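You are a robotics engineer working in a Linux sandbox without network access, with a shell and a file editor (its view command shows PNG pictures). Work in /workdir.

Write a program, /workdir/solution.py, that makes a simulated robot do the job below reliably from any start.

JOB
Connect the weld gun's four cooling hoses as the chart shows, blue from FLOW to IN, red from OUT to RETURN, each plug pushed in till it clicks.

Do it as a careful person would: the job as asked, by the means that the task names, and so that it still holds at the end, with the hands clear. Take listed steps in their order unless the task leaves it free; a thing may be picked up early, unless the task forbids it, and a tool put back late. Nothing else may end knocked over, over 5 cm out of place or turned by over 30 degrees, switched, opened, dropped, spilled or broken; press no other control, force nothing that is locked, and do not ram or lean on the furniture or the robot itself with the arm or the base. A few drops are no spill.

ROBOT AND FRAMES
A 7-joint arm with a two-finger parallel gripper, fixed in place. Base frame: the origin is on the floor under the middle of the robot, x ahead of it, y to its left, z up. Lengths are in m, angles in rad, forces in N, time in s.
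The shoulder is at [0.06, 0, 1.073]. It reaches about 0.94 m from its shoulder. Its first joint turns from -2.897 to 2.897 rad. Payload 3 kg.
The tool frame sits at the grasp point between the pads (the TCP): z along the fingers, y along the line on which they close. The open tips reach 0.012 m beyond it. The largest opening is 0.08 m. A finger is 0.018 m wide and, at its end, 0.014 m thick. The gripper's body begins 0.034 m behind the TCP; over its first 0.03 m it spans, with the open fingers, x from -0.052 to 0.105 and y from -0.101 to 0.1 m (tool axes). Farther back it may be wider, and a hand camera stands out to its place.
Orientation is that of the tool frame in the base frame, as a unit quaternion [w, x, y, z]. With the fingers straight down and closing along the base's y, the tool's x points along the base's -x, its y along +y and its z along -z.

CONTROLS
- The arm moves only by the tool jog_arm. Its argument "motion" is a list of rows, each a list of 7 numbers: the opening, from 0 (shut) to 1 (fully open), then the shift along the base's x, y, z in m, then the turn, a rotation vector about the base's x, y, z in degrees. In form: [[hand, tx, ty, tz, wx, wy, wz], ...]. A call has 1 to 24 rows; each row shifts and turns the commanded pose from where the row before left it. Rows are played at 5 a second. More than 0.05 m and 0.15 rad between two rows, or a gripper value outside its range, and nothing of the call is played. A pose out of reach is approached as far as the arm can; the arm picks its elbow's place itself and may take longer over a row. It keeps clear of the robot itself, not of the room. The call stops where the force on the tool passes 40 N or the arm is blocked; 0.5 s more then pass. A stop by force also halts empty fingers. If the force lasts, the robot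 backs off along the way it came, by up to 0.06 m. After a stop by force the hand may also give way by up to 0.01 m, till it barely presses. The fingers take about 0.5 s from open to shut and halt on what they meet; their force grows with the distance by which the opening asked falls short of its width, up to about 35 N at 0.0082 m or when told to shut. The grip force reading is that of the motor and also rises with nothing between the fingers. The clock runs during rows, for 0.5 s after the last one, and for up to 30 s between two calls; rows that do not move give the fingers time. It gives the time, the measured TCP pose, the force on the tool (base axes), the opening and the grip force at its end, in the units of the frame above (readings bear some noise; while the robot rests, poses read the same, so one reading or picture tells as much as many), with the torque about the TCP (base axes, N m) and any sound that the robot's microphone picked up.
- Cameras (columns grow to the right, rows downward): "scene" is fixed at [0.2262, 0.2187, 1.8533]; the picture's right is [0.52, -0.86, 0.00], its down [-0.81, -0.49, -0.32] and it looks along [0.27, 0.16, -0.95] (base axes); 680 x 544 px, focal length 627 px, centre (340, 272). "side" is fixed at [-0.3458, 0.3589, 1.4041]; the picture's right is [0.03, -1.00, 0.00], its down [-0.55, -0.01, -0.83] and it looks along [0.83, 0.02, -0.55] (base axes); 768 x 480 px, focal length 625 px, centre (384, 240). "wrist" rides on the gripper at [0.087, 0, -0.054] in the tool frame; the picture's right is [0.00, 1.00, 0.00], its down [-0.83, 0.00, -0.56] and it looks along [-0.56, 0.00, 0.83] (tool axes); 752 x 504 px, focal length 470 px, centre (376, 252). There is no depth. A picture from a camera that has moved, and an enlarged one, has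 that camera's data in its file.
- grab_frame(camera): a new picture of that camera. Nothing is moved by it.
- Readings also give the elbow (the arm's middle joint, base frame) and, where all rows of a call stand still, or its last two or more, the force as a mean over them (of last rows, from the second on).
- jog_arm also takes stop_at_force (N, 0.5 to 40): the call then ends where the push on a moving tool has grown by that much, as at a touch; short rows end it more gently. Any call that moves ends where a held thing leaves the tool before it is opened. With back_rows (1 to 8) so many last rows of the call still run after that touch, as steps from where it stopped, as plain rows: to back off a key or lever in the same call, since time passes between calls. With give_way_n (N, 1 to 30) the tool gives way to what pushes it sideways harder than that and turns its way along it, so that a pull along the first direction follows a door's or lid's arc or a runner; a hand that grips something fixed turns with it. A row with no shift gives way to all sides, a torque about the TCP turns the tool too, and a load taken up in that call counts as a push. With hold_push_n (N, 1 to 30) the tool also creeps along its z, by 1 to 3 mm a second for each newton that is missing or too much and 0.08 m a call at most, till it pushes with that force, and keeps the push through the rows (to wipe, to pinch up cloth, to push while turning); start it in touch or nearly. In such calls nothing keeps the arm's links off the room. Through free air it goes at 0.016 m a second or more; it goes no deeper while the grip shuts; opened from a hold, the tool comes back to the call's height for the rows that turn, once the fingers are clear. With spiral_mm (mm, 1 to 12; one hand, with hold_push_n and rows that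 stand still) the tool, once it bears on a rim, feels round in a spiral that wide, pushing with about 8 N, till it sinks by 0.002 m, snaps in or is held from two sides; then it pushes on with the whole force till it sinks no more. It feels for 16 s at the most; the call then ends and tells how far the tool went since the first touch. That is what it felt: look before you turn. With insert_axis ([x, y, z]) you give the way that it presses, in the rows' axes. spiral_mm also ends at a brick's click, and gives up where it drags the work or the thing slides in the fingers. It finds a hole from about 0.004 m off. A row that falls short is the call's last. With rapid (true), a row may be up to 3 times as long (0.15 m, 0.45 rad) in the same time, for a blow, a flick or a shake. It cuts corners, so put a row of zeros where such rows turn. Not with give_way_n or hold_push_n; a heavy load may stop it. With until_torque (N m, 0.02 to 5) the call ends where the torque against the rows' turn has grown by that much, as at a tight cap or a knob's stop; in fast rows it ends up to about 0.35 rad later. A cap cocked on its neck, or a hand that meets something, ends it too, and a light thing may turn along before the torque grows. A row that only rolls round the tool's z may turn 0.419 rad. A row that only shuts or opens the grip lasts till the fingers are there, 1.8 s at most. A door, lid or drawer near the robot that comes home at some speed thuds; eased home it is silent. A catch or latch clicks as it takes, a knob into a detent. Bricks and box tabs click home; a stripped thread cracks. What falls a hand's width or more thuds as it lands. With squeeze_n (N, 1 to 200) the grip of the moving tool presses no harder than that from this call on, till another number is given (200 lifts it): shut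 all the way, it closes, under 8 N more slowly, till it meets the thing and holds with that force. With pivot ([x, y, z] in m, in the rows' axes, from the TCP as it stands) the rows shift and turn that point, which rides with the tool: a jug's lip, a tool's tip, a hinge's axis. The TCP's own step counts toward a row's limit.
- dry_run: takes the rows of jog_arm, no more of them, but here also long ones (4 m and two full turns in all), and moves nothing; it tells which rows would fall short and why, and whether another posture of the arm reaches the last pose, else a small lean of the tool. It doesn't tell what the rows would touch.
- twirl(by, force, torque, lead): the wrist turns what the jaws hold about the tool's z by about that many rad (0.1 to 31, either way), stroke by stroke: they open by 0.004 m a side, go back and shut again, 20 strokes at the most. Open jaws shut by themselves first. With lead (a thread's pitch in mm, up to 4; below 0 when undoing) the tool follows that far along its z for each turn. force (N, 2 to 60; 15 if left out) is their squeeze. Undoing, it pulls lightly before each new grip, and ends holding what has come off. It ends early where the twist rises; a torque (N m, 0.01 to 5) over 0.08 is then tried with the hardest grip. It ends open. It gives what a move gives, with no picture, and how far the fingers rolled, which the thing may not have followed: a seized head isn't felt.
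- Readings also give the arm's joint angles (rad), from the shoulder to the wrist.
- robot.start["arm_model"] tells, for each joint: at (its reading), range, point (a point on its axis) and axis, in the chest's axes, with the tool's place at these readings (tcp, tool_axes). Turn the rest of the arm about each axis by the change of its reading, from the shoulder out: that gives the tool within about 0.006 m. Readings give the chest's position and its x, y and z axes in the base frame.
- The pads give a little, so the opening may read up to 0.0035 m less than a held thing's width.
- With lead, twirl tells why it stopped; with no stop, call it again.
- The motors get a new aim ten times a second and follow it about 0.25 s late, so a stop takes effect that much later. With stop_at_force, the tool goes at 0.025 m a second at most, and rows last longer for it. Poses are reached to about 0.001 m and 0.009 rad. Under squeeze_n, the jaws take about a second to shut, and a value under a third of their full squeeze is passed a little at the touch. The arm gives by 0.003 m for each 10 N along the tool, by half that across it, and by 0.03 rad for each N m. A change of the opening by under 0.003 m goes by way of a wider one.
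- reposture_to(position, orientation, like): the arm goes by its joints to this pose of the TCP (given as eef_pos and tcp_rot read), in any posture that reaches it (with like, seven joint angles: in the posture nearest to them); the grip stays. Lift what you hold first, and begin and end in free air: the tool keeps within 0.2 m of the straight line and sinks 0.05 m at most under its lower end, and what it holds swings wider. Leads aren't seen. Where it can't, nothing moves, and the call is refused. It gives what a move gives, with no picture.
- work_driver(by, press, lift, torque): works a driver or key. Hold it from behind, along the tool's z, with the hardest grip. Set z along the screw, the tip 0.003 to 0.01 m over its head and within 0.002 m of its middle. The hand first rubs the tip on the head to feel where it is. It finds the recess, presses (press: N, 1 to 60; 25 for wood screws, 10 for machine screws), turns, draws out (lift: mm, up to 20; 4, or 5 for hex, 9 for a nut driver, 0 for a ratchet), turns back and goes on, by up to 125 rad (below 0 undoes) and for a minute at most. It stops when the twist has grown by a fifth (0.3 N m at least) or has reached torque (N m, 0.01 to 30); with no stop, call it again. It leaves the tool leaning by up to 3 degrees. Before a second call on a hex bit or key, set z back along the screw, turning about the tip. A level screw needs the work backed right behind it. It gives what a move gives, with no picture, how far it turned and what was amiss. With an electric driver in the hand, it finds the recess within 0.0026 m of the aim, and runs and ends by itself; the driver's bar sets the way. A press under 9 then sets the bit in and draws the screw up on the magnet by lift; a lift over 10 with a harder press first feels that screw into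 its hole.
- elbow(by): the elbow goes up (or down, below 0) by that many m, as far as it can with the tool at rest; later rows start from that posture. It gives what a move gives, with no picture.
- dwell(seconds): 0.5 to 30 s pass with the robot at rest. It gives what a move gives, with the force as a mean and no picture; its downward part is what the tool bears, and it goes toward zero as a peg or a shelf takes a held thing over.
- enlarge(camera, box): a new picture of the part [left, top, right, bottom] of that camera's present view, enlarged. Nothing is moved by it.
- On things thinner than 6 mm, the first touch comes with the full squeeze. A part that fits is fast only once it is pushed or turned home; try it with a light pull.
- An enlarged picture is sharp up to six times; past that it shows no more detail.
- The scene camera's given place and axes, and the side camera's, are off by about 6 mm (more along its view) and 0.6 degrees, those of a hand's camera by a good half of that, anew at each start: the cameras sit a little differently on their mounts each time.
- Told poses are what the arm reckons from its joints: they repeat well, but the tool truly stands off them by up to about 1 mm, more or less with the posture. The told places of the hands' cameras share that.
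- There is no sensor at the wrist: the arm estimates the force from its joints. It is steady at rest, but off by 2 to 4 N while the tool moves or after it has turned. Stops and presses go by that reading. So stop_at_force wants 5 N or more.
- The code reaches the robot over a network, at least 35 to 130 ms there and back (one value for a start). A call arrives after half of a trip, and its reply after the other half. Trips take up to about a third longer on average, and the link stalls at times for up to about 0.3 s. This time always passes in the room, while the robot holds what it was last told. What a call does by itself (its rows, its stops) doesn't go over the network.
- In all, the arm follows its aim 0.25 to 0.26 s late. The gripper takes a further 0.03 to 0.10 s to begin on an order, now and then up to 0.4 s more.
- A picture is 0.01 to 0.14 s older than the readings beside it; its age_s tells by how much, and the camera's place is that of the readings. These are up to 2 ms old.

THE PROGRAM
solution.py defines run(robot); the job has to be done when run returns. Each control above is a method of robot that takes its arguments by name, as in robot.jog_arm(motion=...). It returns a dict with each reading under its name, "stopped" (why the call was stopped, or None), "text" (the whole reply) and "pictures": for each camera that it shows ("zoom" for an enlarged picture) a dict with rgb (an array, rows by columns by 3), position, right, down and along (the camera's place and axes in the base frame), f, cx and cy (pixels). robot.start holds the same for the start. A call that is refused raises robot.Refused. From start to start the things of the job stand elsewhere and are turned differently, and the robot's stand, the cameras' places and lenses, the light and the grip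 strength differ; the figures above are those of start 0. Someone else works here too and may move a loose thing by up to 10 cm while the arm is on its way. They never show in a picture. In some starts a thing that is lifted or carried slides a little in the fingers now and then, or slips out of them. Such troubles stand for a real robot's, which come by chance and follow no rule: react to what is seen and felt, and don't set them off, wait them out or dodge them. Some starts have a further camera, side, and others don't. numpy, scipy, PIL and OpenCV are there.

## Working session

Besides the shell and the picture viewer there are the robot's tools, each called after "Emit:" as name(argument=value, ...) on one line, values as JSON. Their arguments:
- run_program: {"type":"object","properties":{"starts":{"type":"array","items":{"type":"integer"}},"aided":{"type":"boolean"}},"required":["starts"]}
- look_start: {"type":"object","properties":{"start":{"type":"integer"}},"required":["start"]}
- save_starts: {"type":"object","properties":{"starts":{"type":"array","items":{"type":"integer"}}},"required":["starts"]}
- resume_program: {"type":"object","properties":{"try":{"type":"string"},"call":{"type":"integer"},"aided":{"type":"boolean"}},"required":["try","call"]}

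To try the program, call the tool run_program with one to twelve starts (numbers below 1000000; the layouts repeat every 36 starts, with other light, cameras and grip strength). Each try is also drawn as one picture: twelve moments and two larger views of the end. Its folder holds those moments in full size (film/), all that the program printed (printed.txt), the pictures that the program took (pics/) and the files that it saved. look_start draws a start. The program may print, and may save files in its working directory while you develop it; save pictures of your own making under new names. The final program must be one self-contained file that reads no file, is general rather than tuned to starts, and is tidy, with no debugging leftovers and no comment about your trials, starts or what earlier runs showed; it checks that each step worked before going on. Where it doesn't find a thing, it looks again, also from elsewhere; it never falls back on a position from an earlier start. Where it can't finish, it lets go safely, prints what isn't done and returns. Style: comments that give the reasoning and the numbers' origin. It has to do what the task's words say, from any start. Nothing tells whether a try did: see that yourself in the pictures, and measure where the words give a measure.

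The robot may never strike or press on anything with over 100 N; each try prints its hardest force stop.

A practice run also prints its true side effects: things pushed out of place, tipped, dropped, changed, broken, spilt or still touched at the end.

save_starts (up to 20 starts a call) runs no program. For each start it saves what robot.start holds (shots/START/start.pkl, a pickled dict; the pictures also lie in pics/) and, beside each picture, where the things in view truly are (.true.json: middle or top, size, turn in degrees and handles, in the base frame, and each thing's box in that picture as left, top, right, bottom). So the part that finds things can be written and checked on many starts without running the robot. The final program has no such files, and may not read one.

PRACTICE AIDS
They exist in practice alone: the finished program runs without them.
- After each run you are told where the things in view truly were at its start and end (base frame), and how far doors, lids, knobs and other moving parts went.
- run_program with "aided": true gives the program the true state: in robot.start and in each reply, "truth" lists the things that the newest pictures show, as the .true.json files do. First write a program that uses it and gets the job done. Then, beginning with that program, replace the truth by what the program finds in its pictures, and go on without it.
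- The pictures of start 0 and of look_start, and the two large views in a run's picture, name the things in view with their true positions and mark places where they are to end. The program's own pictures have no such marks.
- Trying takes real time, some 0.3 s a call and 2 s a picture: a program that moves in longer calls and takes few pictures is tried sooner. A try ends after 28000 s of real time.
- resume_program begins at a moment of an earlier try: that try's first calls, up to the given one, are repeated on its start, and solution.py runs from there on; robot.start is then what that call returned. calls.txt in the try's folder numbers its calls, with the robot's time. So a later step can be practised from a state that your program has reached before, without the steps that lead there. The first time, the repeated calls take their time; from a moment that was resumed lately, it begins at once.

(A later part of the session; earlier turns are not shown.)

```bash
cd /workdir && sed -n 1,330p solution.py
```

```text
"""Connects the weld gun's four cooling hoses: blue from FLOW to IN, red from OUT to RETURN.

1. Survey. A fixed camera shows roughly where the hoses lie. The hand camera then measures
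   the eight sockets behind them from many sides, and with them its own mounting.
2. For each of the eight plugs: look round, find the plugs and trace their hoses, choose a
   grip, a way and a posture together, and look once more just before gripping. Over the
   socket, measure how the plug sits in the pads, then push it in till it is heard to click.
   A hose whose plug can't be taken as it lies is first drawn into the open.
3. Inspect. A plug that a tug at its hose has drawn out a little is pushed home again.

A step that fails raises Trouble; what the hand holds is then laid back, and the step is
planned anew from a fresh look.

Lengths are in m. Bearings, slants and dips are in degrees, joint angles in rad. A pose is
(place of the TCP, tool axes as columns), in the base frame.
"""
import collections
import contextlib
import heapq
import itertools
import re

import cv2
import numpy as np
from scipy import ndimage
from scipy.optimize import least_squares
from scipy.spatial.transform import Rotation

# ---------------------------------------------------------------- dimensions
# From the robot's description.
SHOULDER = np.array([0.06, 0.0, 1.073])
FULL_OPENING, MOST_ROWS = 0.08, 24
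LENS = np.array([0.087, 0.0, -0.054])                 # hand camera, tool frame
LENS_AXES = np.array([[0.0, 1.0, 0.0], [-0.8269, 0.0, -0.5623], [-0.5623, 0.0, 0.8269]]).T
# The arm's foot, 0.333 under the shoulder, is about level with the bench. This only
# serves the first look; after it the bench's height follows from the sockets.
FOOT_LEVEL = SHOULDER[2] - 0.333

# Parts, measured in triangulated close-ups. A plug's place is the middle of the face
# of its brass collar, which meets the socket's top when the plug is home. Along its
# axis the nipple runs from 0 to NIPPLE, the collar back to -COLLAR, the coloured
# sleeve on to -PLUG_BACK.
PLUG_RADIUS, HOSE_RADIUS = 0.008, 0.003
NIPPLE, COLLAR, PLUG_BACK = 0.0145, 0.0075, 0.032
SLEEVE_STEPS = ((0.0078, 0.029), (0.0055, PLUG_BACK), (HOSE_RADIUS, 1.0))   # radius, reach
HOSE_LENGTH = 0.335                                   # between the backs of its plugs
SOCKET_RADIUS, BAND = 0.011, 0.003                    # its coloured band begins that far down
MANIFOLD_PITCH = (0.072, 0.064)                       # port 1 to port 2, FLOW to RETURN
SOCKET_HEIGHT = {"FLOW": 0.061, "RETURN": 0.061, "transformer": 0.083, "gun": 0.067}

# The grip. At a slant near 45 degrees one grip both takes a lying plug and stands it
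# upright, with the hand clear of the bench, and the camera sees the plug from the side.
SLANTS = (42.0, 35.0)
GRIP_BACK = 0.021                                     # the pads take the sleeve's middle
DEEPEST, SHALLOWEST = 0.004, 0.0095                   # the TCP's distance from the plug's axis
OPEN = 0.030                                          # 7 mm to spare on each side of a plug
ON_PLUG, ON_HOSE = (0.0125, 0.0175), (0.001, 0.009)   # what the opening reads; the pads give
TOUCH, SNAG = 7, 12                                   # N; the force is off by up to 4 in a move
PUSH = 22                                             # N; a plug goes home at about 13

# The most that a plug which is home seems to stand out of its socket. The reading scatters
# by 0.35 mm, about -0.5 mm for blue and 0.2 mm for red, whose edges blur differently.
HOME_WITHIN = {"blue": 0.0006, "red": 0.0012}

# Heights over the bench. A connected hose arches to about 0.23.
TRAVEL = 0.33                                         # the empty hand
CRANE = 0.27                                          # a plug whose other end hangs free
SWING = 0.19                                          # a plug whose other end is seated
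HOVER, LIFT = 0.10, 0.05                              # off a plug, before and after gripping
POISE = 0.032                                         # a plug over its socket, for measuring
HANG_REACH = 0.13                                     # from a held plug to its hose's hanging end
FREE_REACH = 0.22                                     # from a socket to where that end is left

# What the chart shows.
CHART = (("blue", "FLOW 1", "transformer IN"), ("red", "transformer OUT", "RETURN 1"),
         ("blue", "FLOW 2", "gun IN"), ("red", "gun OUT", "RETURN 2"))
COLOUR = {socket: colour for colour, *pair in CHART for socket in pair}
PARTNER = {one: other for _, *pair in CHART for one, other in (pair, pair[::-1])}

UP = np.array([0.0, 0.0, 1.0])


class Trouble(Exception):
    """A step didn't work; the message says what was seen or felt."""


class OutOfReach(Trouble):
    """The arm couldn't follow a move."""


# What ends a step. The last two come from a fit to a picture that shows nothing like its model.
SETBACKS = (Trouble, ValueError, IndexError)


# ------------------------------------------------------------------ geometry
def unit(v):
    v = np.asarray(v, float)
    return v / np.linalg.norm(v, axis=-1, keepdims=True)


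def norm(v):
    return np.linalg.norm(v, axis=-1)


def level(degrees):
    """The level unit vector of that bearing."""
    return np.array([np.cos(np.radians(degrees)), np.sin(np.radians(degrees)), 0.0])


def bearing(v):
    return float(np.degrees(np.arctan2(v[1], v[0])))


def wrap(degrees):
    return (degrees + 180.0) % 360.0 - 180.0


def turn(axis, degrees):
    return Rotation.from_rotvec(unit(axis) * np.radians(degrees)).as_matrix()


def rotvec(matrix):
    return Rotation.from_matrix(matrix).as_rotvec()


def angle(a, b):
    return float(np.degrees(np.arccos(np.clip(unit(a) @ unit(b), -1, 1))))


def at_height(point, z):
    return np.array([point[0], point[1], z])


def ramp(x, low, high):
    return np.clip((x - low) / (high - low), 0.0, 1.0)


def corrected(place, axes, lines, offsets):
    """The true pose for a told one, if the joints stand off their readings by these offsets."""
    return (place + offsets @ np.cross(lines[0], place - lines[1]),
            Rotation.from_rotvec(offsets @ lines[0]).as_matrix() @ axes)


# ------------------------------------------------------------------ pictures
def log_chroma(rgb):
    """log(R/G), log(G/B) and log G. The ratios don't change with brightness; the
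    blur and the offset keep the grain of dark pixels out of them."""
    logs = np.log(cv2.GaussianBlur(np.asarray(rgb, np.float32), (0, 0), 0.6) + 8.0)
    return logs[..., 0] - logs[..., 1], logs[..., 1] - logs[..., 2], logs[..., 1]


def colour_cast(rgb):
    """A camera's cast, from a picture that the bench top (0.06, 0.17) mostly fills."""
    a, b, light = log_chroma(rgb)
    lit = light > np.percentile(light, 70) - 0.4
    return float(np.median(a[lit]) - 0.06), float(np.median(b[lit]) - 0.17)


class View:
    """A picture, its camera and maps (0 to 1) of how red, blue and brass it is.

    In log chroma the parts lie at: blue (-0.5, -0.35), red (0.9, 0.2), brass
    (0.12, 0.5), copper (0.5, 0.5), bench (0.06, 0.17). The ramps run between these.
    """

    def __init__(self, picture, cast=(0.0, 0.0), calibration=np.zeros(13)):
        self.f = picture["f"]
        self.centre = np.array([picture["cx"], picture["cy"]]) - 0.5   # of pixel indices
        self.told_place = np.array(picture["position"], float)
        self.told_axes = np.array([picture["right"], picture["down"], picture["along"]], float).T
        self.lines = picture.get("joint lines", np.zeros((2, 7, 3)))
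        self.calibrate(calibration)
        self.rgb, self.size = picture["rgb"], picture["rgb"].shape[1::-1]
        a, b, _ = log_chroma(self.rgb)
        a, b = a - np.float32(cast[0]), b - np.float32(cast[1])
        self.yellow = b - np.abs(a - 0.1)
        self.maps = {"blue": ramp(-a - b, 0.05, 0.55), "red": ramp(a - b, 0.14, 0.5),
                     "brass": ramp(self.yellow, 0.2, 0.38), "seen": np.ones_like(a)}

    def calibrate(self, calibration):
        """Corrects the told camera: a shift and a turn in its own axes, then 7 joint offsets."""
        place, axes = corrected(self.told_place, self.told_axes, self.lines, calibration[6:])
        self.place = place + axes @ calibration[:3]
        self.axes = axes @ Rotation.from_rotvec(calibration[3:6]).as_matrix()

    def pixels(self, points):
        local = (points - self.place) @ self.axes
        return self.centre + self.f * local[..., :2] / np.maximum(local[..., 2:], 1e-3)

    def rays(self, pixels):
        slopes = (np.asarray(pixels, float) - self.centre) / self.f
        return unit(slopes @ self.axes[:, :2].T + self.axes[:, 2])

    def on_level(self, pixels, z):
        rays = self.rays(pixels)
        return self.place + rays * (z - self.place[2]) / np.minimum(rays[..., 2:], -0.02)

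    def hide(self, corners):
        """Marks what a convex thing with these corners covers as not seen."""
        cv2.fillConvexPoly(self.maps["seen"], cv2.convexHull(self.pixels(corners).astype(np.int32)), 0.0)

    def sample(self, image, points):
        """The image (or the map of that name) where these points show; 0 outside."""
        image = self.maps[image] if isinstance(image, str) else image
        uv = self.pixels(points)
        return ndimage.map_coordinates(image, [uv[..., 1].ravel(), uv[..., 0].ravel()],
                                       order=1).reshape(uv.shape[:-1])


def hose_strip(view):
    """Rough middle and facing of the strip of bench where the hoses lie, or None."""
    kernel = np.ones((21, 21), np.uint8)              # drops wide red or blue things
    thin = sum(cv2.morphologyEx(view.maps[c], cv2.MORPH_TOPHAT, kernel) for c in ("red", "blue"))
    points = view.on_level(np.argwhere(thin > 0.8)[:, ::-1], FOOT_LEVEL)
    points = points[norm((points - SHOULDER)[:, :2]) < 0.9]
    cells = np.unique(np.round(points / 0.015), axis=0) * 0.015
    if len(cells) < 25:                               # less than one hose
        return None
    _, facing, offset = max((np.sum(np.abs(cells @ level(a) - o) < 0.07), a, o)
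                            for a in range(-180, 180, 3) for o in np.arange(0.25, 0.9, 0.02))
    ahead, right = level(facing), level(facing - 90)
    cells = cells[np.abs(cells @ ahead - offset) < 0.07]
    middle = ahead * np.mean(cells @ ahead) + right * np.mean(np.percentile(cells @ right, [3, 97]))
    return at_height(middle, FOOT_LEVEL), facing


# ------------------------------------------------------------------- sockets
def socket_marks(view, z):
    """Empty sockets in a view, as (pixel of the bore, colour of the band).

    The view is redrawn from above at about the sockets' height z, where a socket's
    top is a brass ring (radii 5 to 10 mm) round a bore that isn't brass.
    """
    cell = 0.001
    middle = view.on_level(view.centre, z)
    steps = np.arange(-0.36, 0.36, cell)
    grid = middle + np.stack([*np.meshgrid(steps, steps), np.zeros((len(steps),) * 2)], -1)
    yellow = np.minimum(view.sample(view.yellow, grid), 0.45)
    dy, dx = np.mgrid[-9:10, -9:10] * cell
    radius, sector = np.hypot(dx, dy), np.floor(np.arctan2(dy, dx) / np.pi * 3) % 6

    def mean_over(part):
        return cv2.filter2D(yellow, -1, (part / part.sum()).astype(np.float32))

    ring = (radius > 0.006) & (radius < 0.0083)
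    weakest = np.min([mean_over(ring & (sector == k)) for k in range(6)], axis=0)
    score = np.minimum(weakest - 0.1, weakest - mean_over(radius < 0.003))
    marks = []
    for i, j in np.argwhere((score > 0.12) & (score == ndimage.maximum_filter(score, 15))):
        bore = grid[i, j]
        # The bore's middle, to a fraction of a pixel: the centroid of what isn't brass.
        disc = np.stack([dx, dy, 0 * dx], -1)[radius < 0.009] * 0.75
        for _ in range(5):
            weight = 1 - ramp(view.sample(view.yellow, bore + disc) / weakest[i, j], 0.4, 0.85)
            bore = bore + weight @ disc / (weight.sum() + 1e-6)
        # The band is 4 to 14 mm under the top; look at the side that faces the camera.
        facing = bearing(view.place - bore)
        band = np.array([bore + SOCKET_RADIUS * level(facing + a) - UP * down
                         for a in (-35, 0, 35) for down in (0.007, 0.009, 0.011)])
        share, colour = max((view.sample(c, band).mean(), c) for c in ("red", "blue"))
        marks.append((view.pixels(bore), colour if share > 0.4 else None))
    return marks


def name_sockets(marks):
    """Names the eight sockets among rough sightings (point, colour), or returns None.

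    The manifold is the rectangle with two blue FLOW and two red RETURN sockets. Seen
    from FLOW's side, as the chart is drawn, its ports 1 and the transformer are on the
    left, its ports 2 and the gun arm on the right. On both units IN is blue, OUT red.
    """
    groups = []
    for point, colour in marks:
        near = [g for g in groups if g[0] == colour and norm(np.mean(g[1], 0) - point) < 0.022]
        if near:
            near[0][1].append(point)
        elif colour:
            groups.append((colour, [point]))
    blue, red = ([np.mean(g[1], 0) for g in groups if g[0] == c] for c in ("blue", "red"))
    for flow1, flow2 in itertools.permutations(blue, 2):
        if abs(norm(flow2 - flow1) - MANIFOLD_PITCH[0]) > 0.008 or len(red) < 4:
            continue
        right = unit(flow2 - flow1)
        ahead = np.cross(UP, right)
        found = {"FLOW 1": flow1, "FLOW 2": flow2}
        for port in "12":
            wanted = found["FLOW " + port] + ahead * MANIFOLD_PITCH[1]
            found.update({"RETURN " + port: p for p in red if norm(p - wanted) < 0.012})
        middle = (flow1 + flow2 + ahead * MANIFOLD_PITCH[1]) / 2
        for inlet, outlet in itertools.product(blue, red):
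            side = ((inlet + outlet) / 2 - middle) @ right
            if 0.04 < norm(inlet - outlet) < 0.08 and abs(side) > 0.1:
                unit_name, way = ("gun", right) if side > 0 else ("transformer", -ahead)
                if angle(outlet - inlet, way) < 30:
                    found[unit_name + " IN"], found[unit_name + " OUT"] = inlet, outlet
        if len(found) == 8:
            return found
    return None


def adjust(sightings, rough):
    """Fits the sockets, the hand camera's mounting and the joints' offsets to all (view, marks).

    Views from several bearings and postures separate them. Returns the sockets, the
    calibration (see View) and the least number of views that agree on any one socket.
    """
    # The mounting is told to about 4 mm and 0.35 degrees; 1 mm at the tool is 2 mrad a joint.
    spread = np.repeat([0.004, 0.006, 0.002], [3, 3, 7])
    calibration, places = np.zeros(13), np.array(list(rough.values()))
    for gate in (0.02, 0.003):                        # m; the second round drops strays
        matches = []
        for view, marks in sightings:
            view.calibrate(calibration)
            pixels = np.reshape([pixel for pixel, _ in marks], (-1, 2))
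            misses = norm(np.cross(places - view.place, view.rays(pixels)[:, None]))
            near = misses.min(1) < gate
            matches.append((view, misses.argmin(1)[near], pixels[near]))

        def errors(x, begin=places, matches=matches):
            out = [x[:13] / spread, (x[13:] - begin.ravel()) / 0.05]
            for view, which, pixels in matches:
                view.calibrate(x[:13])
                out.append((view.pixels(x[13:].reshape(-1, 3)[which]) - pixels).ravel() / 0.25)   # px
            return np.concatenate(out)

        fit = least_squares(errors, np.r_[calibration, places.ravel()], loss="soft_l1", x_scale=0.001).x
        calibration, places = fit[:13], fit[13:].reshape(-1, 3)
    support = np.bincount(np.concatenate([which for _, which, _ in matches]), minlength=len(places)).min()
    return dict(zip(rough, places)), calibration, support
```

```bash
cd /workdir && sed -n 330,625p solution.py
```

```text
# --------------------------------------------------------------------- plugs
class Plug:
    """A plug's colour, place (see above), the way its tip points, and how well it showed."""

    def __init__(self, colour, place, way, socket=None):
        self.colour, self.place, self.way, self.socket = colour, place, way, socket
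        self.score, self.hose, self.mate = 1.0, np.empty((0, 3)), None

    def along(self, distance):
        return self.place + np.multiply.outer(distance, self.way)


def plug_score(view, colour, place, way):
    """How much like a plug (up to 1) each of these poses looks in a view.

    A plug is twice as thick as its hose, and ends in brass. Two hoses side by side
    lack the brass, a socket's band the length.
    """
    side = unit(np.cross(way, view.place - place) + 1e-9)
    near = np.cross(side, way)

    def mean(name, spots):
        """A map's mean over spots given as (along the plug, to its side, toward the camera)."""
        points = place[..., None, :] + np.array(spots) @ np.stack([way, side, near], -2)
        return view.sample(name, points).mean(-1)

    sleeve = mean(colour, [(t, s, n) for t in (-0.0105, -0.018, -0.0255)
                           for s, n in ((-0.0058, 0.0055), (0, 0.008), (0.0058, 0.0055))])
    collar = mean("brass", [(-0.004, s, 0.007) for s in (-0.0045, 0, 0.0045)])
    flanks = mean(colour, [(t, s, 0) for t in (-0.012, -0.026) for s in (-0.011, 0.011)])
    hose = mean(colour, [(-0.036, 0, HOSE_RADIUS), (-0.041, 0, HOSE_RADIUS)])
    return sleeve ** 2 * (0.3 + 0.7 * np.minimum(collar * 1.5, 1)) * (1 - 0.5 * flanks) * (0.6 + 0.4 * hose)


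def judge(views, colour, place, way):
    """Mean score in the views that have the whole plug in frame, and which these are."""
    root = place - way * 0.04
    framed = np.array([v.sample("seen", place) * v.sample("seen", root) > 0.99 for v in views])
    scores = np.array([plug_score(v, colour, place, way) for v in views])
    # A pose must be borne out by more than one view, and the more the better.
    return (scores * framed).sum(0) / (np.maximum(framed.sum(0), 2) + 0.25), framed


def fit_plug(views, plug, bench_z):
    """Fits the outline of the sleeve and of the hose's root to the colour maps."""
    other = "red" if plug.colour == "blue" else "blue"
    across = unit(np.cross(plug.way, UP + 1e-3))
    turns = np.array([across, np.cross(plug.way, across)])
    patches = []
    for view in views:
        ends = view.pixels(plug.along(np.array([-0.004, -0.032])))
        reach = view.f * 0.013 / norm(plug.place - view.place)
        low, high = np.clip([ends.min(0) - reach, ends.max(0) + reach], 0, view.size).astype(int)
        uv = np.mgrid[low[0]:high[0], low[1]:high[1]].reshape(2, -1).T
        span = ends[1] - ends[0]
        share = np.clip((uv - ends[0]) @ span / (span @ span + 1e-9), 0, 1)
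        uv = uv[norm(uv - ends[0] - share[:, None] * span) < reach]
        uv = uv[view.maps[other][uv[:, 1], uv[:, 0]] < 0.5]       # another hose may hide it
        patches.append((view, view.rays(uv), view.maps[plug.colour][uv[:, 1], uv[:, 0]]))

    def pose(x):
        return plug.place + x[:3], unit(plug.way + x[3:] @ turns)

    def errors(x):
        place, way = pose(x)
        # One view tells the distance poorly; then it counts that a plug rests on the bench,
        # and never in it.
        lowest = min(place[2] + way[2] * NIPPLE - 0.002, place[2] - way[2] * 0.02 - PLUG_RADIUS)
        out = [[(lowest - bench_z) / 0.01, min(lowest + 0.0015 - bench_z, 0) / 0.0001], x[3:] / 0.3]
        for view, rays, seen in patches:
            # For each ray: its distance from the axis, and where along the axis it passes.
            offset, cos = view.place - place, rays @ way
            sin = np.sqrt(np.maximum(1 - cos ** 2, 0.02))
            miss = np.abs(rays @ np.cross(way, offset)) / sin
            passes = (offset @ way - cos * (rays @ offset)) / sin ** 2

            def run(radius):
                """How far along the axis a ray goes from that radius to where it passes."""
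                return np.sqrt(np.maximum(radius ** 2 - miss ** 2, 0)) * cos / sin

            depth = np.max([np.minimum(radius - miss, sin * (passes + np.abs(run(radius)) + back))
                            for radius, back in SLEEVE_STEPS], axis=0)
            depth = np.minimum(depth, sin * (run(PLUG_RADIUS) - passes - COLLAR))
            out.append(0.5 + 0.5 * np.tanh(depth * view.f / norm(offset)) - seen)
        return np.concatenate(out)

    fit = least_squares(errors, np.zeros(5), x_scale=[0.001] * 3 + [0.05] * 2, loss="soft_l1",
                        f_scale=0.5, max_nfev=30)
    return Plug(plug.colour, *pose(fit.x))


def find_plugs(views, colour, bench_z, seated):
    """The plugs of one colour, besides the seated ones, that two or more views show."""
    heights = bench_z + np.array([8, 15, 22, 29, 37, 46, 56, 67, 79, 92, 106, 122, 140]) / 1000
    ways = np.array([level(a) * np.cos(dip) - UP * np.sin(dip)
                     for a in range(0, 360, 15) for dip in np.radians([-20, 0, 25, 50, 75])])

    plugs = list(seated)
    for view in views:
        # Seeds are the thickest places of the colour's area.
        thickness = cv2.distanceTransform((view.maps[colour] > 0.5).astype(np.uint8), cv2.DIST_L2, 5)
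        peaks = np.argwhere((thickness > 3) & (thickness == ndimage.maximum_filter(thickness, 9)))
        tried = []
        for row, column in sorted(peaks, key=lambda p: -thickness[p[0], p[1]]):
            pixel, size = np.array([column, row]), thickness[row, column]
            middles = np.array([view.on_level(pixel, z) for z in heights])
            radii = size * ((middles - view.place) @ view.axes[:, 2]) / view.f
            middles = np.array([m for m, r in zip(middles, radii) if 0.006 < r < 0.0135])
            known = tried + [view.pixels(p.along(-0.02)) for p in plugs if p.score > 0.7]
            if not len(middles) or any(norm(pixel - k) < 1.3 * size for k in known):
                continue
            tried.append(pixel)
            places = middles[:, None, None] + np.array([0.014, 0.02, 0.026])[:, None, None] * ways
            all_ways = np.broadcast_to(ways, places.shape).reshape(-1, 3)
            places = places.reshape(-1, 3)
            # Ties go to a plug that lies flat on the bench.
            afloat = np.abs(places[:, 2] - bench_z - 0.01) + 0.03 * np.abs(all_ways[:, 2])
            best = np.argmax(judge(views, colour, places, all_ways)[0] - afloat)
            plug = Plug(colour, places[best], all_ways[best])
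            for least in (0.3, 0.4):
                score, framed = judge(views, colour, plug.place, plug.way)
                if score > least:
                    plug = fit_plug([v for v, ok in zip(views, framed) if ok], plug, bench_z)
            plug.score = float(judge(views, colour, plug.place, plug.way)[0])
            if plug.score > 0.45:
                plugs.append(plug)
    kept = []
    for plug in sorted(plugs, key=lambda p: -p.score):
        if all(norm(plug.along(-0.02) - p.along(-0.02)) > 0.012 for p in kept):
            kept.append(plug)
    return [p for p in kept if not p.socket]


class Hold:
    """How a plug sits in the hand: the slant of its axis from the tool's x toward the
    tool's z, in degrees, and its place in the tool frame."""

    def __init__(self, slant, shallow=0.0075, place=None):
        cos, sin, _ = level(slant)
        self.slant, self.way = slant, np.array([cos, 0.0, sin])
        self.toward_hand = np.array([sin, 0.0, -cos])
        self.place = self.way * GRIP_BACK - self.toward_hand * shallow if place is None else place

    def pose(self, stance):
        """The tool's pose that puts the plug at that place, its tip on that heading and
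        dipping by that much. side is the hand's bearing once the plug is stood upright."""
        place, (heading, dip, side) = stance[:3], stance[3:]
        lean = turn(level(heading - 90), 90 - dip)
        way, toward_hand = lean @ -UP, lean @ level(side)
        axes = (np.array([way, toward_hand, np.cross(way, toward_hand)]).T
                @ np.array([self.way, self.toward_hand, np.cross(self.way, self.toward_hand)]))
        return place - axes @ self.place, axes


def trace_hose(views, plug, bench_z):
    """Points along the hose, from the back of this plug to the back of its other one.

    A beam search in space: each step may bend a little, and gains by how much of the
    hose's colour the views show there. So it passes crossings and hidden stretches.
    """
    steps = 42
    # A hose is about 5 px wide in these views; a plug's wider patch counts for less.
    ridges = [np.maximum(1.5 * cv2.GaussianBlur(m, (0, 0), 1.3) - cv2.GaussianBlur(m, (0, 0), 5.0), 0)
              for m in (v.maps[plug.colour] for v in views)]
    bends = np.array([(0.0, 0.0)] + [rad * level(a)[:2] for rad in (0.15, 0.36) for a in range(0, 360, 45)])
    paths, ways, scores = plug.along(-PLUG_BACK)[None, None], -plug.way[None], np.zeros(1)
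    for _ in range(steps):
        across = unit(np.cross(ways, UP + 1e-3))
        ahead = unit(ways[:, None] + bends @ np.stack([across, np.cross(ways, across)], 1))
        tips = paths[:, -1:] + ahead * HOSE_LENGTH / steps
        shown = sum(v.sample(r, tips) for v, r in zip(views, ridges))
        framed = sum(v.sample("seen", tips) for v in views)
        # Where one view alone leaves the height open, a hose is taken to sag to the bench.
        height = tips[..., 2] - bench_z
        unlikely = norm(bends) ** 2 + np.maximum(height, -200 * height)
        total = (scores[:, None] + (shown / (framed + 0.25)) ** 2 - unlikely).ravel()
        order = np.argsort(-total)[:2000]
        # Keeping only the best path into each 2 mm cell keeps the beam wide.
        cells = np.round(tips.reshape(-1, 3)[order] / 0.002) @ [1, 1e4, 1e8]
        keep = order[np.sort(np.unique(cells, return_index=True)[1])[:300]]
        paths = np.concatenate([paths[keep // len(bends)], tips.reshape(-1, 1, 3)[keep]], 1)
        ways, scores = ahead.reshape(-1, 3)[keep], total[keep]
    return paths[0]


def pair_up(plugs):
    """Gives each plug its mate, the plug at its hose's other end. Pairs whose traces agree
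    both ways come first; a trace may have strayed where its hose was hidden."""
    pairs = []
    for one, other in itertools.combinations(plugs, 2):
        misses = [norm(a.hose[-6:] - b.along(-PLUG_BACK)).min() for a, b in ((one, other), (other, one))]
        if one.colour == other.colour and min(misses) < 0.025:
            pairs.append((np.minimum(misses, 0.05).sum(), one, other))
    for _, one, other in sorted(pairs, key=lambda pair: pair[0]):
        if one.mate is None and other.mate is None:
            one.mate, other.mate = other, one
            good, poor = sorted((one, other), key=lambda p: norm(p.hose[-1] - p.mate.along(-PLUG_BACK)))
            poor.hose = good.hose[::-1]


def plug_at_end(views, plug, bench_z):
    """The plug at the end of this one's traced hose, or None. Standing steeply, it hides
    its own collar and so scores 0.3 at most, too little to be found by itself."""
    found = []
    for k in (-4, -3, -2, -1):
        way = unit(plug.hose[k] - plug.hose[k - 3])
        end = fit_plug(views, Plug(plug.colour, plug.hose[k] + PLUG_BACK * way, way), bench_z)
        end.score = float(judge(views, end.colour, end.place, end.way)[0])
        end.hose = plug.hose[::-1]
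        found.append(end)
    return max((p for p in found if p.score > 0.2), key=lambda p: p.score, default=None)


def sharpest(line, near):
    """Where a line of RGB pixels changes most, within 4 px of `near`. An edge in the colour
    maps lies too far to its darker side; this one doesn't."""
    change = norm(ndimage.gaussian_filter1d(line, 1.2, axis=0, order=1))
    spots = np.clip(near + np.arange(-4, 5), 0, len(line) - 1)
    return float(np.average(spots, weights=change[spots] ** 4 + 1e-9))


def proud_by(view, plug):
    """How far a seated plug stands out of its socket, or None where the view doesn't tell.

    Home, the sleeve begins COLLAR over the socket's top, and the socket's band, of the
    same colour, BAND under it. Their distance apart needs no exact camera.
    """
    toward, cell = level(bearing(view.place - plug.place)), 0.0004
    heights, edges = np.arange(-0.006, 0.0121, cell), []
    for radius, usual, way in ((PLUG_RADIUS, COLLAR, 1), (SOCKET_RADIUS, -BAND, -1)):
        line = plug.place + radius * toward + np.outer(usual + way * heights, UP)
        strip = line + np.multiply.outer([-0.002, 0, 0.002], np.cross(UP, toward))[:, None]
        coloured = view.sample(plug.colour, strip).mean(0) > 0.5
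        first, brass = int(coloured.argmax()), view.sample("brass", strip)
        if first < 4 or not coloured[first:first + 12].all() or brass[:, :first].max() < 0.5:
            return None
        channels = [view.sample(view.rgb[..., c].astype(np.float32), strip).mean(0) for c in range(3)]
        edges.append(heights[0] + cell * sharpest(np.stack(channels, -1), first))
    return sum(edges)


def held_plug(view, colour, tcp, axes):
    """How a plug sits between the pads, from a close-up: a Hold, or None if none shows.

    The pads keep its axis in the tool's x-z plane. The seam between sleeve and collar
    is a circle: its row gives the place, its bow the slant, and the collar's width
    gives the distance.
    """
    sleeve = view.maps[colour]
    column, half = int(view.pixels(tcp)[0]), view.f * PLUG_RADIUS / norm(tcp - view.place)
    span = int(0.6 * half)
    below, above = (ndimage.uniform_filter1d(m[:, column - span:column + span].mean(1), span)
                    for m in (sleeve, view.maps["brass"]))
    seam = np.minimum(above[:-span], below[span:] - below[:-span]) + 0.2 * below[span:]
    row = int(seam.argmax()) + span // 2
    if seam.max() < 0.5 or not span < row < len(sleeve) - span:
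        return None
    column = int(ndimage.center_of_mass(sleeve[row:row + span, column - 2 * span:column + 2 * span])[1]
                 + column - 2 * span)
    columns = column + (np.linspace(-0.75, 0.75, 31) * half).astype(int)
    change = ndimage.gaussian_filter(sleeve - view.maps["brass"], 2.0, order=(1, 0))
    rows = row - span + change[row - span:row + span, columns].argmax(0)
    rows = [sharpest(view.rgb[:, c - 2:c + 3].mean(1), r) for c, r in zip(columns, rows)]
    rim = int(np.median(rows[:3] + rows[-3:]))
    collar = slice(max(rim - span, 0), max(rim - span // 3, 1))
    # Nothing counts as less yellow than the bench, or a hose behind would make the best edge.
    rise = ndimage.gaussian_filter1d(np.clip(view.yellow[collar].mean(0), 0.13, 0.5), 1.5, order=1)
    pairs = [(column + off - reach, column + reach)
             for reach in range(int(0.8 * half), int(1.15 * half)) for off in range(-16, 17)]
    _, left, right = max((rise[left] - rise[right], left, right) for left, right in pairs)
    left, right = (sharpest(view.rgb[collar].mean(0), edge) for edge in (left, right))
    on_seam = view.rays(np.c_[columns, rows])
    on_flanks = view.rays([(left, rim - span // 2), (right, rim - span // 2)])

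    def errors(x):
        way, offset = axes @ Hold(x[3]).way, view.place - tcp - axes @ x[:3]
        flanks = np.abs(unit(np.cross(on_flanks, way)) @ offset) - PLUG_RADIUS
        # Where the seam's rays meet the plug's side, and how far along its axis that is.
        ray, eye = on_seam - np.outer(on_seam @ way, way), offset - way * (offset @ way)
        a, b = norm(ray) ** 2, ray @ eye
        length = (-b - np.sqrt(np.maximum(b ** 2 - a * (eye @ eye - PLUG_RADIUS ** 2), 0))) / a
        return np.r_[offset @ way + length * (on_seam @ way) + COLLAR, 3 * flanks] / 0.0001

    usual = Hold(SLANTS[0])
    fit = least_squares(errors, np.r_[usual.place, usual.slant], x_scale=[0.001] * 3 + [3], loss="soft_l1")
    if np.median(np.abs(fit.fun)) > 1.5 or abs(fit.x[1]) > 0.004:
        return None
    hold = Hold(fit.x[3], place=fit.x[:3] * [1, 0, 1])
    return hold


# ----------------------------------------------------------------------- arm
class Chain:
    """The arm's model, for many postures (rows of joint angles) at once."""
```

```bash
cd /workdir && sed -n 688,1128p solution.py
```

```text
        return postures, room.reshape(3, -1).min(0)


def in_steps(poses, step, swing=8.0):
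    """The way through these poses, in steps of so many m and degrees at most."""
    path = [poses[0]]
    for (place, axes), (next_place, next_axes) in zip(poses, poses[1:]):
        shift, twist = next_place - place, rotvec(next_axes @ axes.T)
        count = int(max(norm(shift) / step, np.degrees(norm(twist)) / swing)) + 1
        path += [(place + shift * share, Rotation.from_rotvec(twist * share).as_matrix() @ axes)
                 for share in np.arange(1, count + 1) / count]
    return path


def tightness(room):
    """What it costs that a joint has only so much room; feeling into a bore uses up to 0.2 rad."""
    return 2 * ramp(-room, -0.25, 0.0) ** 2 + ramp(-room, 0.0, 0.3)


# A way for the hand to go, with its cost and what else its maker needs to know of it.
Way = collections.namedtuple("Way", "cost poses detail")


class Arm:
    """The robot's controls, in terms of poses: (place of the TCP, tool axes as columns)."""

    def __init__(self, robot):
        self.robot, self.reading, self.chain = robot, robot.start, Chain(robot.start)
        self.opening = min(robot.start["width"], FULL_OPENING)
        self.calibrate(np.zeros(7))

    def calibrate(self, offsets):
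        """Sets the joints' offsets, and from them the tool's true pose at the latest reading."""
        self.offsets, self.posture = offsets, np.array([self.reading["joint angles"]])
        self.lines = np.vstack(self.chain.frames(self.posture)[2:])
        told = Rotation.from_quat(np.roll(self.reading["tcp_rot"], -1)).as_matrix()
        self.place, self.axes = corrected(np.array(self.reading["eef_pos"]), told, self.lines, offsets)

    def call(self, control, **arguments):
        try:
            reply = getattr(self.robot, control)(**arguments)
        except self.robot.Refused as refusal:
            raise Trouble("%s was refused: %s" % (control, refusal)) from refusal
        self.reading = {**self.reading, **reply}
        self.calibrate(self.offsets)
        return reply

    def path(self, poses, step, swing=8.0):
        return in_steps([(self.place, self.axes), *poses], step, swing)

    def rows(self, path):
        return [[self.opening / FULL_OPENING, *(b[0] - a[0]).tolist(),
                 *np.degrees(rotvec(b[1] @ a[1].T)).tolist()] for a, b in zip(path, path[1:])]

    def still(self, count):
        return [[self.opening / FULL_OPENING] + [0.0] * 6] * count

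    def is_at(self, pose, within):
        return (norm(self.place - pose[0]) < within
                and norm(rotvec(pose[1] @ self.axes.T)) < min(15 * within, 0.1))

    def nearest(self, poses):
        """Which of these poses the tool is nearest to; a radian counts as 0.1 m."""
        return int(np.argmin([norm(place - self.place) + 0.1 * norm(rotvec(axes @ self.axes.T))
                              for place, axes in poses]))

    def move(self, *poses, step=0.04, **guard):
        """Goes through the poses, by that many m a row, and comes to rest at the last.

        A row out of reach ends its call, so each call is reckoned from where the tool stands.
        """
        ahead, shortfalls = [*poses, poses[-1]], 0
        while ahead:
            path = self.path(ahead, step)
            reply = self.call("jog_arm", motion=self.rows(path)[:MOST_ROWS], **guard)
            if reply["stopped"]:
                raise Trouble("a move was cut short: " + reply["stopped"])
            short = re.search(r"out of reach.*?row (\d+)", reply["text"])
            ahead = path[MOST_ROWS + 1:]
            if short:
                if self.is_at(poses[-1], 0.012):
                    return
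                shortfalls += 1
                if shortfalls > 4:
                    raise OutOfReach("the arm couldn't follow its way")
                ahead = path[int(short[1]) + 2:] or path[-1:]             # cut the corner

    def settle(self, pose):
        """Makes sure that the tool stands at this pose."""
        for allowed in (0.0006, 0.0008, 0.002, 0.003):
            if self.is_at(pose, allowed):
                return
            self.move(pose, step=0.005)
        raise OutOfReach("the arm fell short of its pose")

    def feel_to(self, pose):
        """Goes slowly toward the pose and ends at a touch; tells how far short it ended."""
        step = max(0.003, norm(pose[0] - self.place) / (MOST_ROWS - 1))
        self.call("jog_arm", motion=self.rows(self.path([pose], step)), stop_at_force=TOUCH)
        return norm(self.place - pose[0])

    def edge_to(self, place):
        """Goes to a place by feel, and lets the hand turn where a joint's end makes it."""
        for _ in range(12):
            if self.feel_to((place, self.axes)) < 0.01 or self.reading["stopped"]:
                return

    def reaches(self, poses):
        try:
            reply = self.call("dry_run", motion=self.rows(self.path(poses, 4.0, 360.0)))
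        except Trouble:                   # a way too long to be tried is too long to be taken
            return False
        return "would fall short" not in reply["text"]

    def choose(self, ways):
        """The best of these ways that the arm can follow as it stands, or None."""
        rooms = [self.chain.room(self.posture, self.path(way.poses, 0.04))[0] for way in ways]
        order = np.argsort([way.cost + tightness(room) for way, room in zip(ways, rooms)])
        return next((ways[k] for k in order if self.reaches(ways[k].poses)), None)

    def reposture(self, pose, like):
        """Goes by the joints to the pose, in about that posture; tells whether there was a way."""
        try:
            self.call("reposture_to", position=pose[0].tolist(), like=[float(q) for q in like],
                      orientation=np.roll(Rotation.from_matrix(pose[1]).as_quat(), 1).tolist())
        except Trouble:
            return False
        return True

    def set_out(self, ways, least_room=0.0):
        """Chooses a way and the posture to begin it in, and goes there; returns the way or None.

        Rows leave the elbow to itself, so the posture at the outset decides whether a joint
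        will run into its end. A way's postures are worked out only when its turn comes.
        """
        queue = sorted((way.cost, k, []) for k, way in enumerate(ways))
        while queue:
            cost, k, posture = heapq.heappop(queue)
            poses = ways[k].poses
            if not posture:
                postures, rooms = self.chain.ways_to_begin(in_steps(poses, 0.04))
                costs = cost + tightness(rooms) + 0.2 * norm(postures - self.posture)
                left = rooms > least_room
                while left.any():
                    best = np.where(left, costs, np.inf).argmin()
                    heapq.heappush(queue, (costs[best], k, postures[best].tolist()))
                    left &= norm(postures - postures[best]) > 1.0
            elif self.reposture(poses[0], posture) and self.reaches(poses[1:]):
                return ways[k]
        return None

    def grip(self, opening):
        self.opening = opening
        return self.call("jog_arm", motion=self.still(2))["width"]

    def picture(self, camera="wrist"):
        reply = self.call("grab_frame", camera=camera)
        return {**reply["pictures"][camera], "joint lines": self.lines}

    def close_up(self, box):
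        reply = self.call("enlarge", camera="wrist", box=box)
        return {**reply["pictures"]["zoom"], "joint lines": self.lines}

    def square_up(self, toward, z):
        """Takes a plain posture, elbow up and fingers down, at that height or more and toward
        a point. Where there is no way to one place, there mostly is to another near it."""
        facing = bearing(toward - SHOULDER)
        axes = np.array([-level(facing), level(facing + 90), -UP]).T
        for reach, rise in ((0.45, 0.0), (0.45, 0.1), (0.38, 0.05), (0.52, 0.1), (0.45, 0.2)):
            pose = at_height(SHOULDER + reach * level(facing), z + rise), axes
            if self.reposture(pose, [np.radians(facing), -0.2, 0.0, 2.3, 0.0, 0.9, 0.0]):
                return
        with contextlib.suppress(OutOfReach):
            self.move(pose)


# --------------------------------------------------------------------- bench
# The units, measured in close-ups, as boxes (left, right, front, back, height) about the
# middle of each unit's sockets.
UNIT_BOXES = {
    ("FLOW 1", "RETURN 2"): [(-0.058, 0.058, -0.058, 0.044, 0.037),       # blocks
                             (-0.094, -0.058, -0.048, 0.034, 0.026),      # supply pipes
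                             (-0.068, 0.068, -0.068, 0.056, 0.005)],      # plate
    ("transformer IN", "transformer OUT"): [(-0.079, 0.030, -0.053, 0.053, 0.060),     # case
                                            (-0.102, -0.079, -0.040, 0.030, 0.035),    # lugs
                                            (-0.090, 0.040, -0.064, 0.060, 0.005)],    # plate
    ("gun IN", "gun OUT"): [(-0.047, 0.047, -0.026, 0.018, 0.043),        # block
                            (0.047, 0.176, -0.013, 0.013, 0.040),         # tube
                            (0.154, 0.172, -0.011, 0.007, 0.082),         # electrode
                            (-0.057, 0.158, -0.040, 0.036, 0.005)]}       # plate


def hand_boxes(opening):
    """The hand as boxes (low corner, high corner) in the tool frame, fingertips first."""
    y = opening / 2
    return np.array([((-0.009, y, -0.010), (0.009, y + 0.014, 0.012)),
                     ((-0.009, -y - 0.014, -0.010), (0.009, -y, 0.012)),
                     ((-0.011, y, -0.037), (0.011, y + 0.026, -0.010)),          # fingers' roots
                     ((-0.011, -y - 0.026, -0.037), (0.011, -y, -0.010)),
                     ((-0.020, -0.102, -0.060), (0.020, 0.102, -0.036)),         # body
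                     ((-0.030, -0.102, -0.105), (0.030, 0.102, -0.060)),
                     ((-0.052, -0.015, -0.090), (-0.020, 0.015, -0.051)),        # box at its back
                     ((0.020, -0.013, -0.090), (0.109, 0.013, -0.066)),          # camera and stalk
                     ((0.076, -0.013, -0.066), (0.100, 0.013, -0.054)),
                     ((-0.065, -0.065, -0.260), (0.065, 0.065, -0.105))])        # wrist


def box_bottoms(pose, boxes):
    upward = pose[1][2]
    return pose[0][2] + np.minimum(boxes[:, 0] * upward, boxes[:, 1] * upward).sum(1)


def gap(pose, boxes, balls):
    """Least distance from the hand's boxes to balls (x, y, z, radius); below 0 they overlap."""
    local = (balls[:, :3] - pose[0]) @ pose[1]
    near = norm(local) < 0.28
    beyond = np.maximum(boxes[:, :1] - local[near], local[near] - boxes[:, 1:])
    distance = norm(np.maximum(beyond, 0)) + np.minimum(beyond.max(-1), 0)
    return np.min(distance - balls[near, 3], initial=1.0)


def as_balls(points, radius):
    points = np.reshape(points, (-1, 3))
    return np.c_[points, np.full(len(points), radius)]


class Bench:
    """The sockets, the bench's height and directions, and what stands fixed on it."""

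    def __init__(self, sockets):
        self.sockets = sockets
        self.z = float(np.mean([p[2] - SOCKET_HEIGHT[n.split()[0]] for n, p in sockets.items()]))
        self.front = bearing(sum(sockets[n + " 2"] - sockets[n + " 1"] for n in ("FLOW", "RETURN"))) - 90
        self.right, self.ahead = level(self.front + 90), -level(self.front)
        self.middle = at_height((sockets["FLOW 1"] + sockets["RETURN 2"]) / 2, self.z)
        axes, points = np.array([self.right, self.ahead, UP]), []
        for (one, other), boxes in UNIT_BOXES.items():
            for left, right, front, back, height in boxes:
                spans = (np.linspace(a, b, int((b - a) / 0.015) + 2)
                         for a, b in ((left, right), (front, back)))
                grid = np.array(list(itertools.product(*spans, np.arange(height, 0, -0.022))))
                points.append(at_height((sockets[one] + sockets[other]) / 2, self.z) + grid @ axes)
        # The chart stands 0.07 or more behind the manifold and leans back by about 1 in 2.
        points.append([self.point(u, 0.07 + 0.5 * h, h)
                       for u in np.arange(-0.28, 0.29, 0.02) for h in np.arange(0.03, 0.28, 0.02)])
        necks = [p - UP * down for p in sockets.values() for down in (0.008, 0.018)]
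        self.fixed = np.vstack([as_balls(np.vstack(points), 0.0), as_balls(necks, 0.0135)])

    def point(self, rightward, ahead, height=0.0):
        return self.middle + rightward * self.right + ahead * self.ahead + height * UP

    def above(self, pose):
        """Where to set out for a pose: high enough that a move by the joints, which may sag by
        0.05, clears the hoses, and in easy reach."""
        out = at_height(pose[0] - SHOULDER, 0.0)
        return at_height(SHOULDER + unit(out) * min(norm(out), 0.65), self.z + TRAVEL + 0.05), pose[1]

    def by_front(self, degrees):
        """The bearing, counted so that a swing between two such passes the bench's front."""
        return self.front + wrap(degrees - self.front)

    def heading(self, start, end):
        return self.by_front(bearing(self.sockets[end] - self.sockets[start]))

    def waiting_side(self, first, second):
        """The bearing toward which a hose with one end seated is best left: its second socket's.
        Only the hose in the transformer's IN waits on the outer side, for others come between."""
        return self.front - 30 if first == "transformer IN" else self.heading(first, second)

    def crowding(self, poses, plugs, least=0.003):
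        """A cost for taking these poses among those plugs; infinite where the hand would hit.

        Units, chart and seated plugs must be missed. Hoses and loose plugs give way, so
        brushing them only costs: more with the fingers, which might pinch them, and most
        just over a seated plug, where a hose is too stiff to be pushed aside.
        """
        boxes = hand_boxes(OPEN)
        bodies = np.linspace(-0.026, 0.006, 5)
        hard = np.vstack([self.fixed, as_balls([p.along(bodies) for p in plugs if p.socket], PLUG_RADIUS)])
        soft = np.vstack([as_balls([p.along(bodies) for p in plugs if not p.socket], PLUG_RADIUS),
                          *(as_balls(p.hose, HOSE_RADIUS) for p in plugs)])
        roots = as_balls([p.along(np.linspace(-0.056, -0.034, 5)) for p in plugs if p.socket], HOSE_RADIUS)
        room = min(min(gap(p, boxes, hard), box_bottoms(p, boxes[2:]).min() - self.z) for p in poses)
        if room < least:
            return np.inf
        return (ramp(-room, -0.015, -0.003)
                + 4.0 * ramp(-min(gap(p, boxes, roots) for p in poses), -0.005, 0.007)
                + 3.0 * ramp(-min(gap(p, boxes[:2], soft) for p in poses), -0.003, 0.003)
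                + 1.5 * ramp(-min(gap(p, boxes[2:], soft) for p in poses), -0.008, 0.02))


# ------------------------------------------------------------------- looking
class Eyes:
    """Takes the hand camera round, and tells what its pictures show."""

    def __init__(self, arm):
        self.arm = arm
        self.cast, self.calibration = (0.0, 0.0), np.zeros(13)
        self.views = []                   # of the latest look round

    def view(self, picture):
        return View(picture, self.cast, self.calibration)

    def look(self, target, offset, facing):
        """A picture of the target from that offset, with its lower edge on that bearing."""
        eye = target + offset
        out = at_height(eye - SHOULDER, 0.0)
        eye = eye + unit(out) * (np.clip(norm(out), 0.24, 0.56) - norm(out))      # in easy reach
        along = unit(target - eye)
        right = unit(np.cross(along, np.cross(level(facing + 90), along)))
        axes = np.array([right, np.cross(along, right), along]).T @ LENS_AXES.T
        self.arm.opening = FULL_OPENING
        with contextlib.suppress(OutOfReach):         # a picture from near there does as well
            self.arm.move(*[(eye - axes @ LENS, axes)] * 4, step=0.048)   # repeated, to stand still
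        return self.arm.picture()

    def look_from(self, target, toward, rise, distance):
        """A view of the target from that bearing, that many degrees up and that far off."""
        offset = distance * turn(level(toward - 90), rise) @ level(toward)
        return self.view(self.look(target, offset, toward + 180))

    def first_looks(self):
        """Pictures to look for the hoses in: the fixed cameras', then the hand's all round."""
        for camera in ("scene", "side"):
            if camera in self.arm.robot.start["pictures"]:
                yield self.arm.picture(camera)
        for facing in (0, 45, -45, 90, -90):
            target = at_height(SHOULDER + 0.55 * level(facing), FOOT_LEVEL)
            self.arm.square_up(target, FOOT_LEVEL + TRAVEL)
            yield self.look(target, 0.5 * UP - 0.2 * level(facing), facing)

    def survey(self):
        """Finds and measures the sockets, which stand behind the hoses; returns the Bench."""
        z, sightings = FOOT_LEVEL + SOCKET_HEIGHT["gun"], []
        for first in self.first_looks():
            strip = hose_strip(View(first, colour_cast(first["rgb"])))
            if strip is None:
                continue
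            middle, facing = strip
            ahead, right = level(facing), level(facing - 90)
            self.arm.square_up(middle, FOOT_LEVEL + TRAVEL)
            for spots in (((-0.17, 0.12), (0, 0.12), (0.17, 0.12)), ((0.3, 0.2), (0, 0.2), (-0.3, 0.2))):
                pictures = [self.look(middle + u * right + v * ahead, 0.4 * UP - 0.2 * ahead, facing)
                            for u, v in spots]
                self.cast = colour_cast(pictures[1]["rgb"])
                sightings += [(view, socket_marks(view, z)) for view in map(self.view, pictures)]
                rough = name_sockets([(view.on_level(pixel, z), colour)
                                      for view, marks in sightings for pixel, colour in marks])
                bench = rough and self.measure_sockets(Bench(rough), sightings, z)
                if bench:
                    return bench
        raise Trouble("the sockets weren't found")

    def measure_sockets(self, rough, sightings, z):
        """Adds close views from both sides, also with the elbow down, as it is when seating.
        Returns the Bench, or None if a socket showed in too few of them to be trusted."""
        for side in (1, -1):
            self.arm.square_up(rough.middle, rough.z + TRAVEL)
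            for rightward, swing, rise, distance in ((-0.1, 55, 58, 0.3), (0.1, 55, 58, 0.3),
                                                     (0, 70, 40, 0.36), (0, 0, 48, 0.3), (0, -40, 50, 0.3)):
                view = self.look_from(at_height(rough.point(side * rightward, 0), z),
                                      rough.front + side * swing, rise, distance)
                sightings.append((view, socket_marks(view, z)))
                if swing == 70:           # from here the elbow goes down on the far side
                    self.arm.call("elbow", by=-0.14)
                    view = self.view(self.arm.picture())
                    sightings.append((view, socket_marks(view, z)))
        sockets, calibration, support = adjust(sightings, rough.sockets)
        if support < 3:
            return None
        self.calibration = calibration
        self.arm.calibrate(calibration[6:])
        return Bench(sockets)

    def look_round(self, bench, rightward):
        """Adds three views of that part of the bench, from the corners of a triangle."""
        arm, focus = self.arm, bench.point(rightward, -0.08, 0.06)
        arm.square_up(focus, bench.z + TRAVEL)
        for offset in ((-0.16, -0.27, 0.42), (0.0, -0.10, 0.48), (0.16, -0.27, 0.42)):
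            view = self.view(self.look(focus, bench.point(*offset) - bench.middle, bench.front + 180))
            for low, high in hand_boxes(FULL_OPENING)[:4]:
                view.hide(arm.place + np.array(list(itertools.product(*zip(low, high)))) @ arm.axes.T)
            self.views.append(view)

    def plugs(self, bench, seated):
        """The seated plugs and all others in the latest views, with their hoses and mates."""
        plugs = seated + [p for c in ("red", "blue") for p in find_plugs(self.views, c, bench.z, seated)]
        for plug in plugs:
            plug.hose = trace_hose(self.views, plug, bench.z)
        pair_up(plugs)
        for _, *pair in CHART:
            ends = [p for p in seated if p.socket in pair]
            if len(ends) == 1 and ends[0].mate is None:
                plugs += filter(None, [plug_at_end(self.views, ends[0], bench.z)])
                pair_up(plugs)
        return plugs

    def is_gone(self, plug):
        """Whether the latest views have this plug's sleeve in frame, and most lack its colour."""
        sleeve = plug.along(np.linspace(-0.027, -0.012, 6))
        shares = [v.sample(plug.colour, sleeve).mean()
                  for v in self.views if v.sample("seen", sleeve).min() > 0.99]
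        return len(shares) > 1 and np.median(shares) < 0.2

    def proud(self, bench, seated):
        """Those of the seated plugs that stand out of their sockets, seen from low down."""
        target = bench.point(0, 0, 0.07)
        views = [self.look_from(target, bench.front + swing, 42, 0.4) for swing in (-40, 0, 40)]
        self.arm.square_up(bench.middle, bench.z + TRAVEL)
        gaps = [[gap for gap in (proud_by(v, plug) for v in views) if gap is not None] for plug in seated]
        return [plug for plug, found in zip(seated, gaps)
                if len(found) > 1 and np.median(found) > HOME_WITHIN[plug.colour]]

    def second_look(self, bench, plug):
        """Measures the plug anew from just above it; tells whether it is still there."""
        view = self.view(self.arm.picture())
        earlier = [v for v in self.views if plug_score(v, plug.colour, plug.place, plug.way) > 0.5]
        found = fit_plug([view] + earlier, plug, bench.z)
        shows = plug_score(view, found.colour, found.place, found.way) > 0.25
        if not shows or norm(found.place - plug.place) > 0.007:
            return False
        plug.place, plug.way = found.place, found.way
        return True

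    def hold(self, colour):
        """How the plug sits in the hand, from an enlarged picture of the pads' tips, or None."""
        arm, camera = self.arm, self.views[-1]
        usual = Hold(SLANTS[0])
        seam = (usual.place - COLLAR * usual.way - LENS) @ LENS_AXES - self.calibration[:3]
        box = camera.centre + camera.f * (seam[:2] + np.outer([-1, 1], [0.030, 0.020])) / seam[2]
        box = np.clip(box, 0, camera.size).astype(int).ravel().tolist()
        picture = arm.close_up(box)
        # An upright plug is in the hand's shade: brighten it, so that its colours tell.
        rgb = np.asarray(picture["rgb"], np.float32)
        rows, columns = (slice(size * 2 // 5, size * 3 // 5) for size in rgb.shape[:2])
        view = self.view({**picture, "rgb": rgb * (130 / max(rgb[rows, columns].mean(), 10))})
        hold = held_plug(view, colour, arm.place, arm.axes)
        return hold if ON_PLUG[0] < arm.reading["width"] < ON_PLUG[1] else None


# ------------------------------------------------------------------ planning
```

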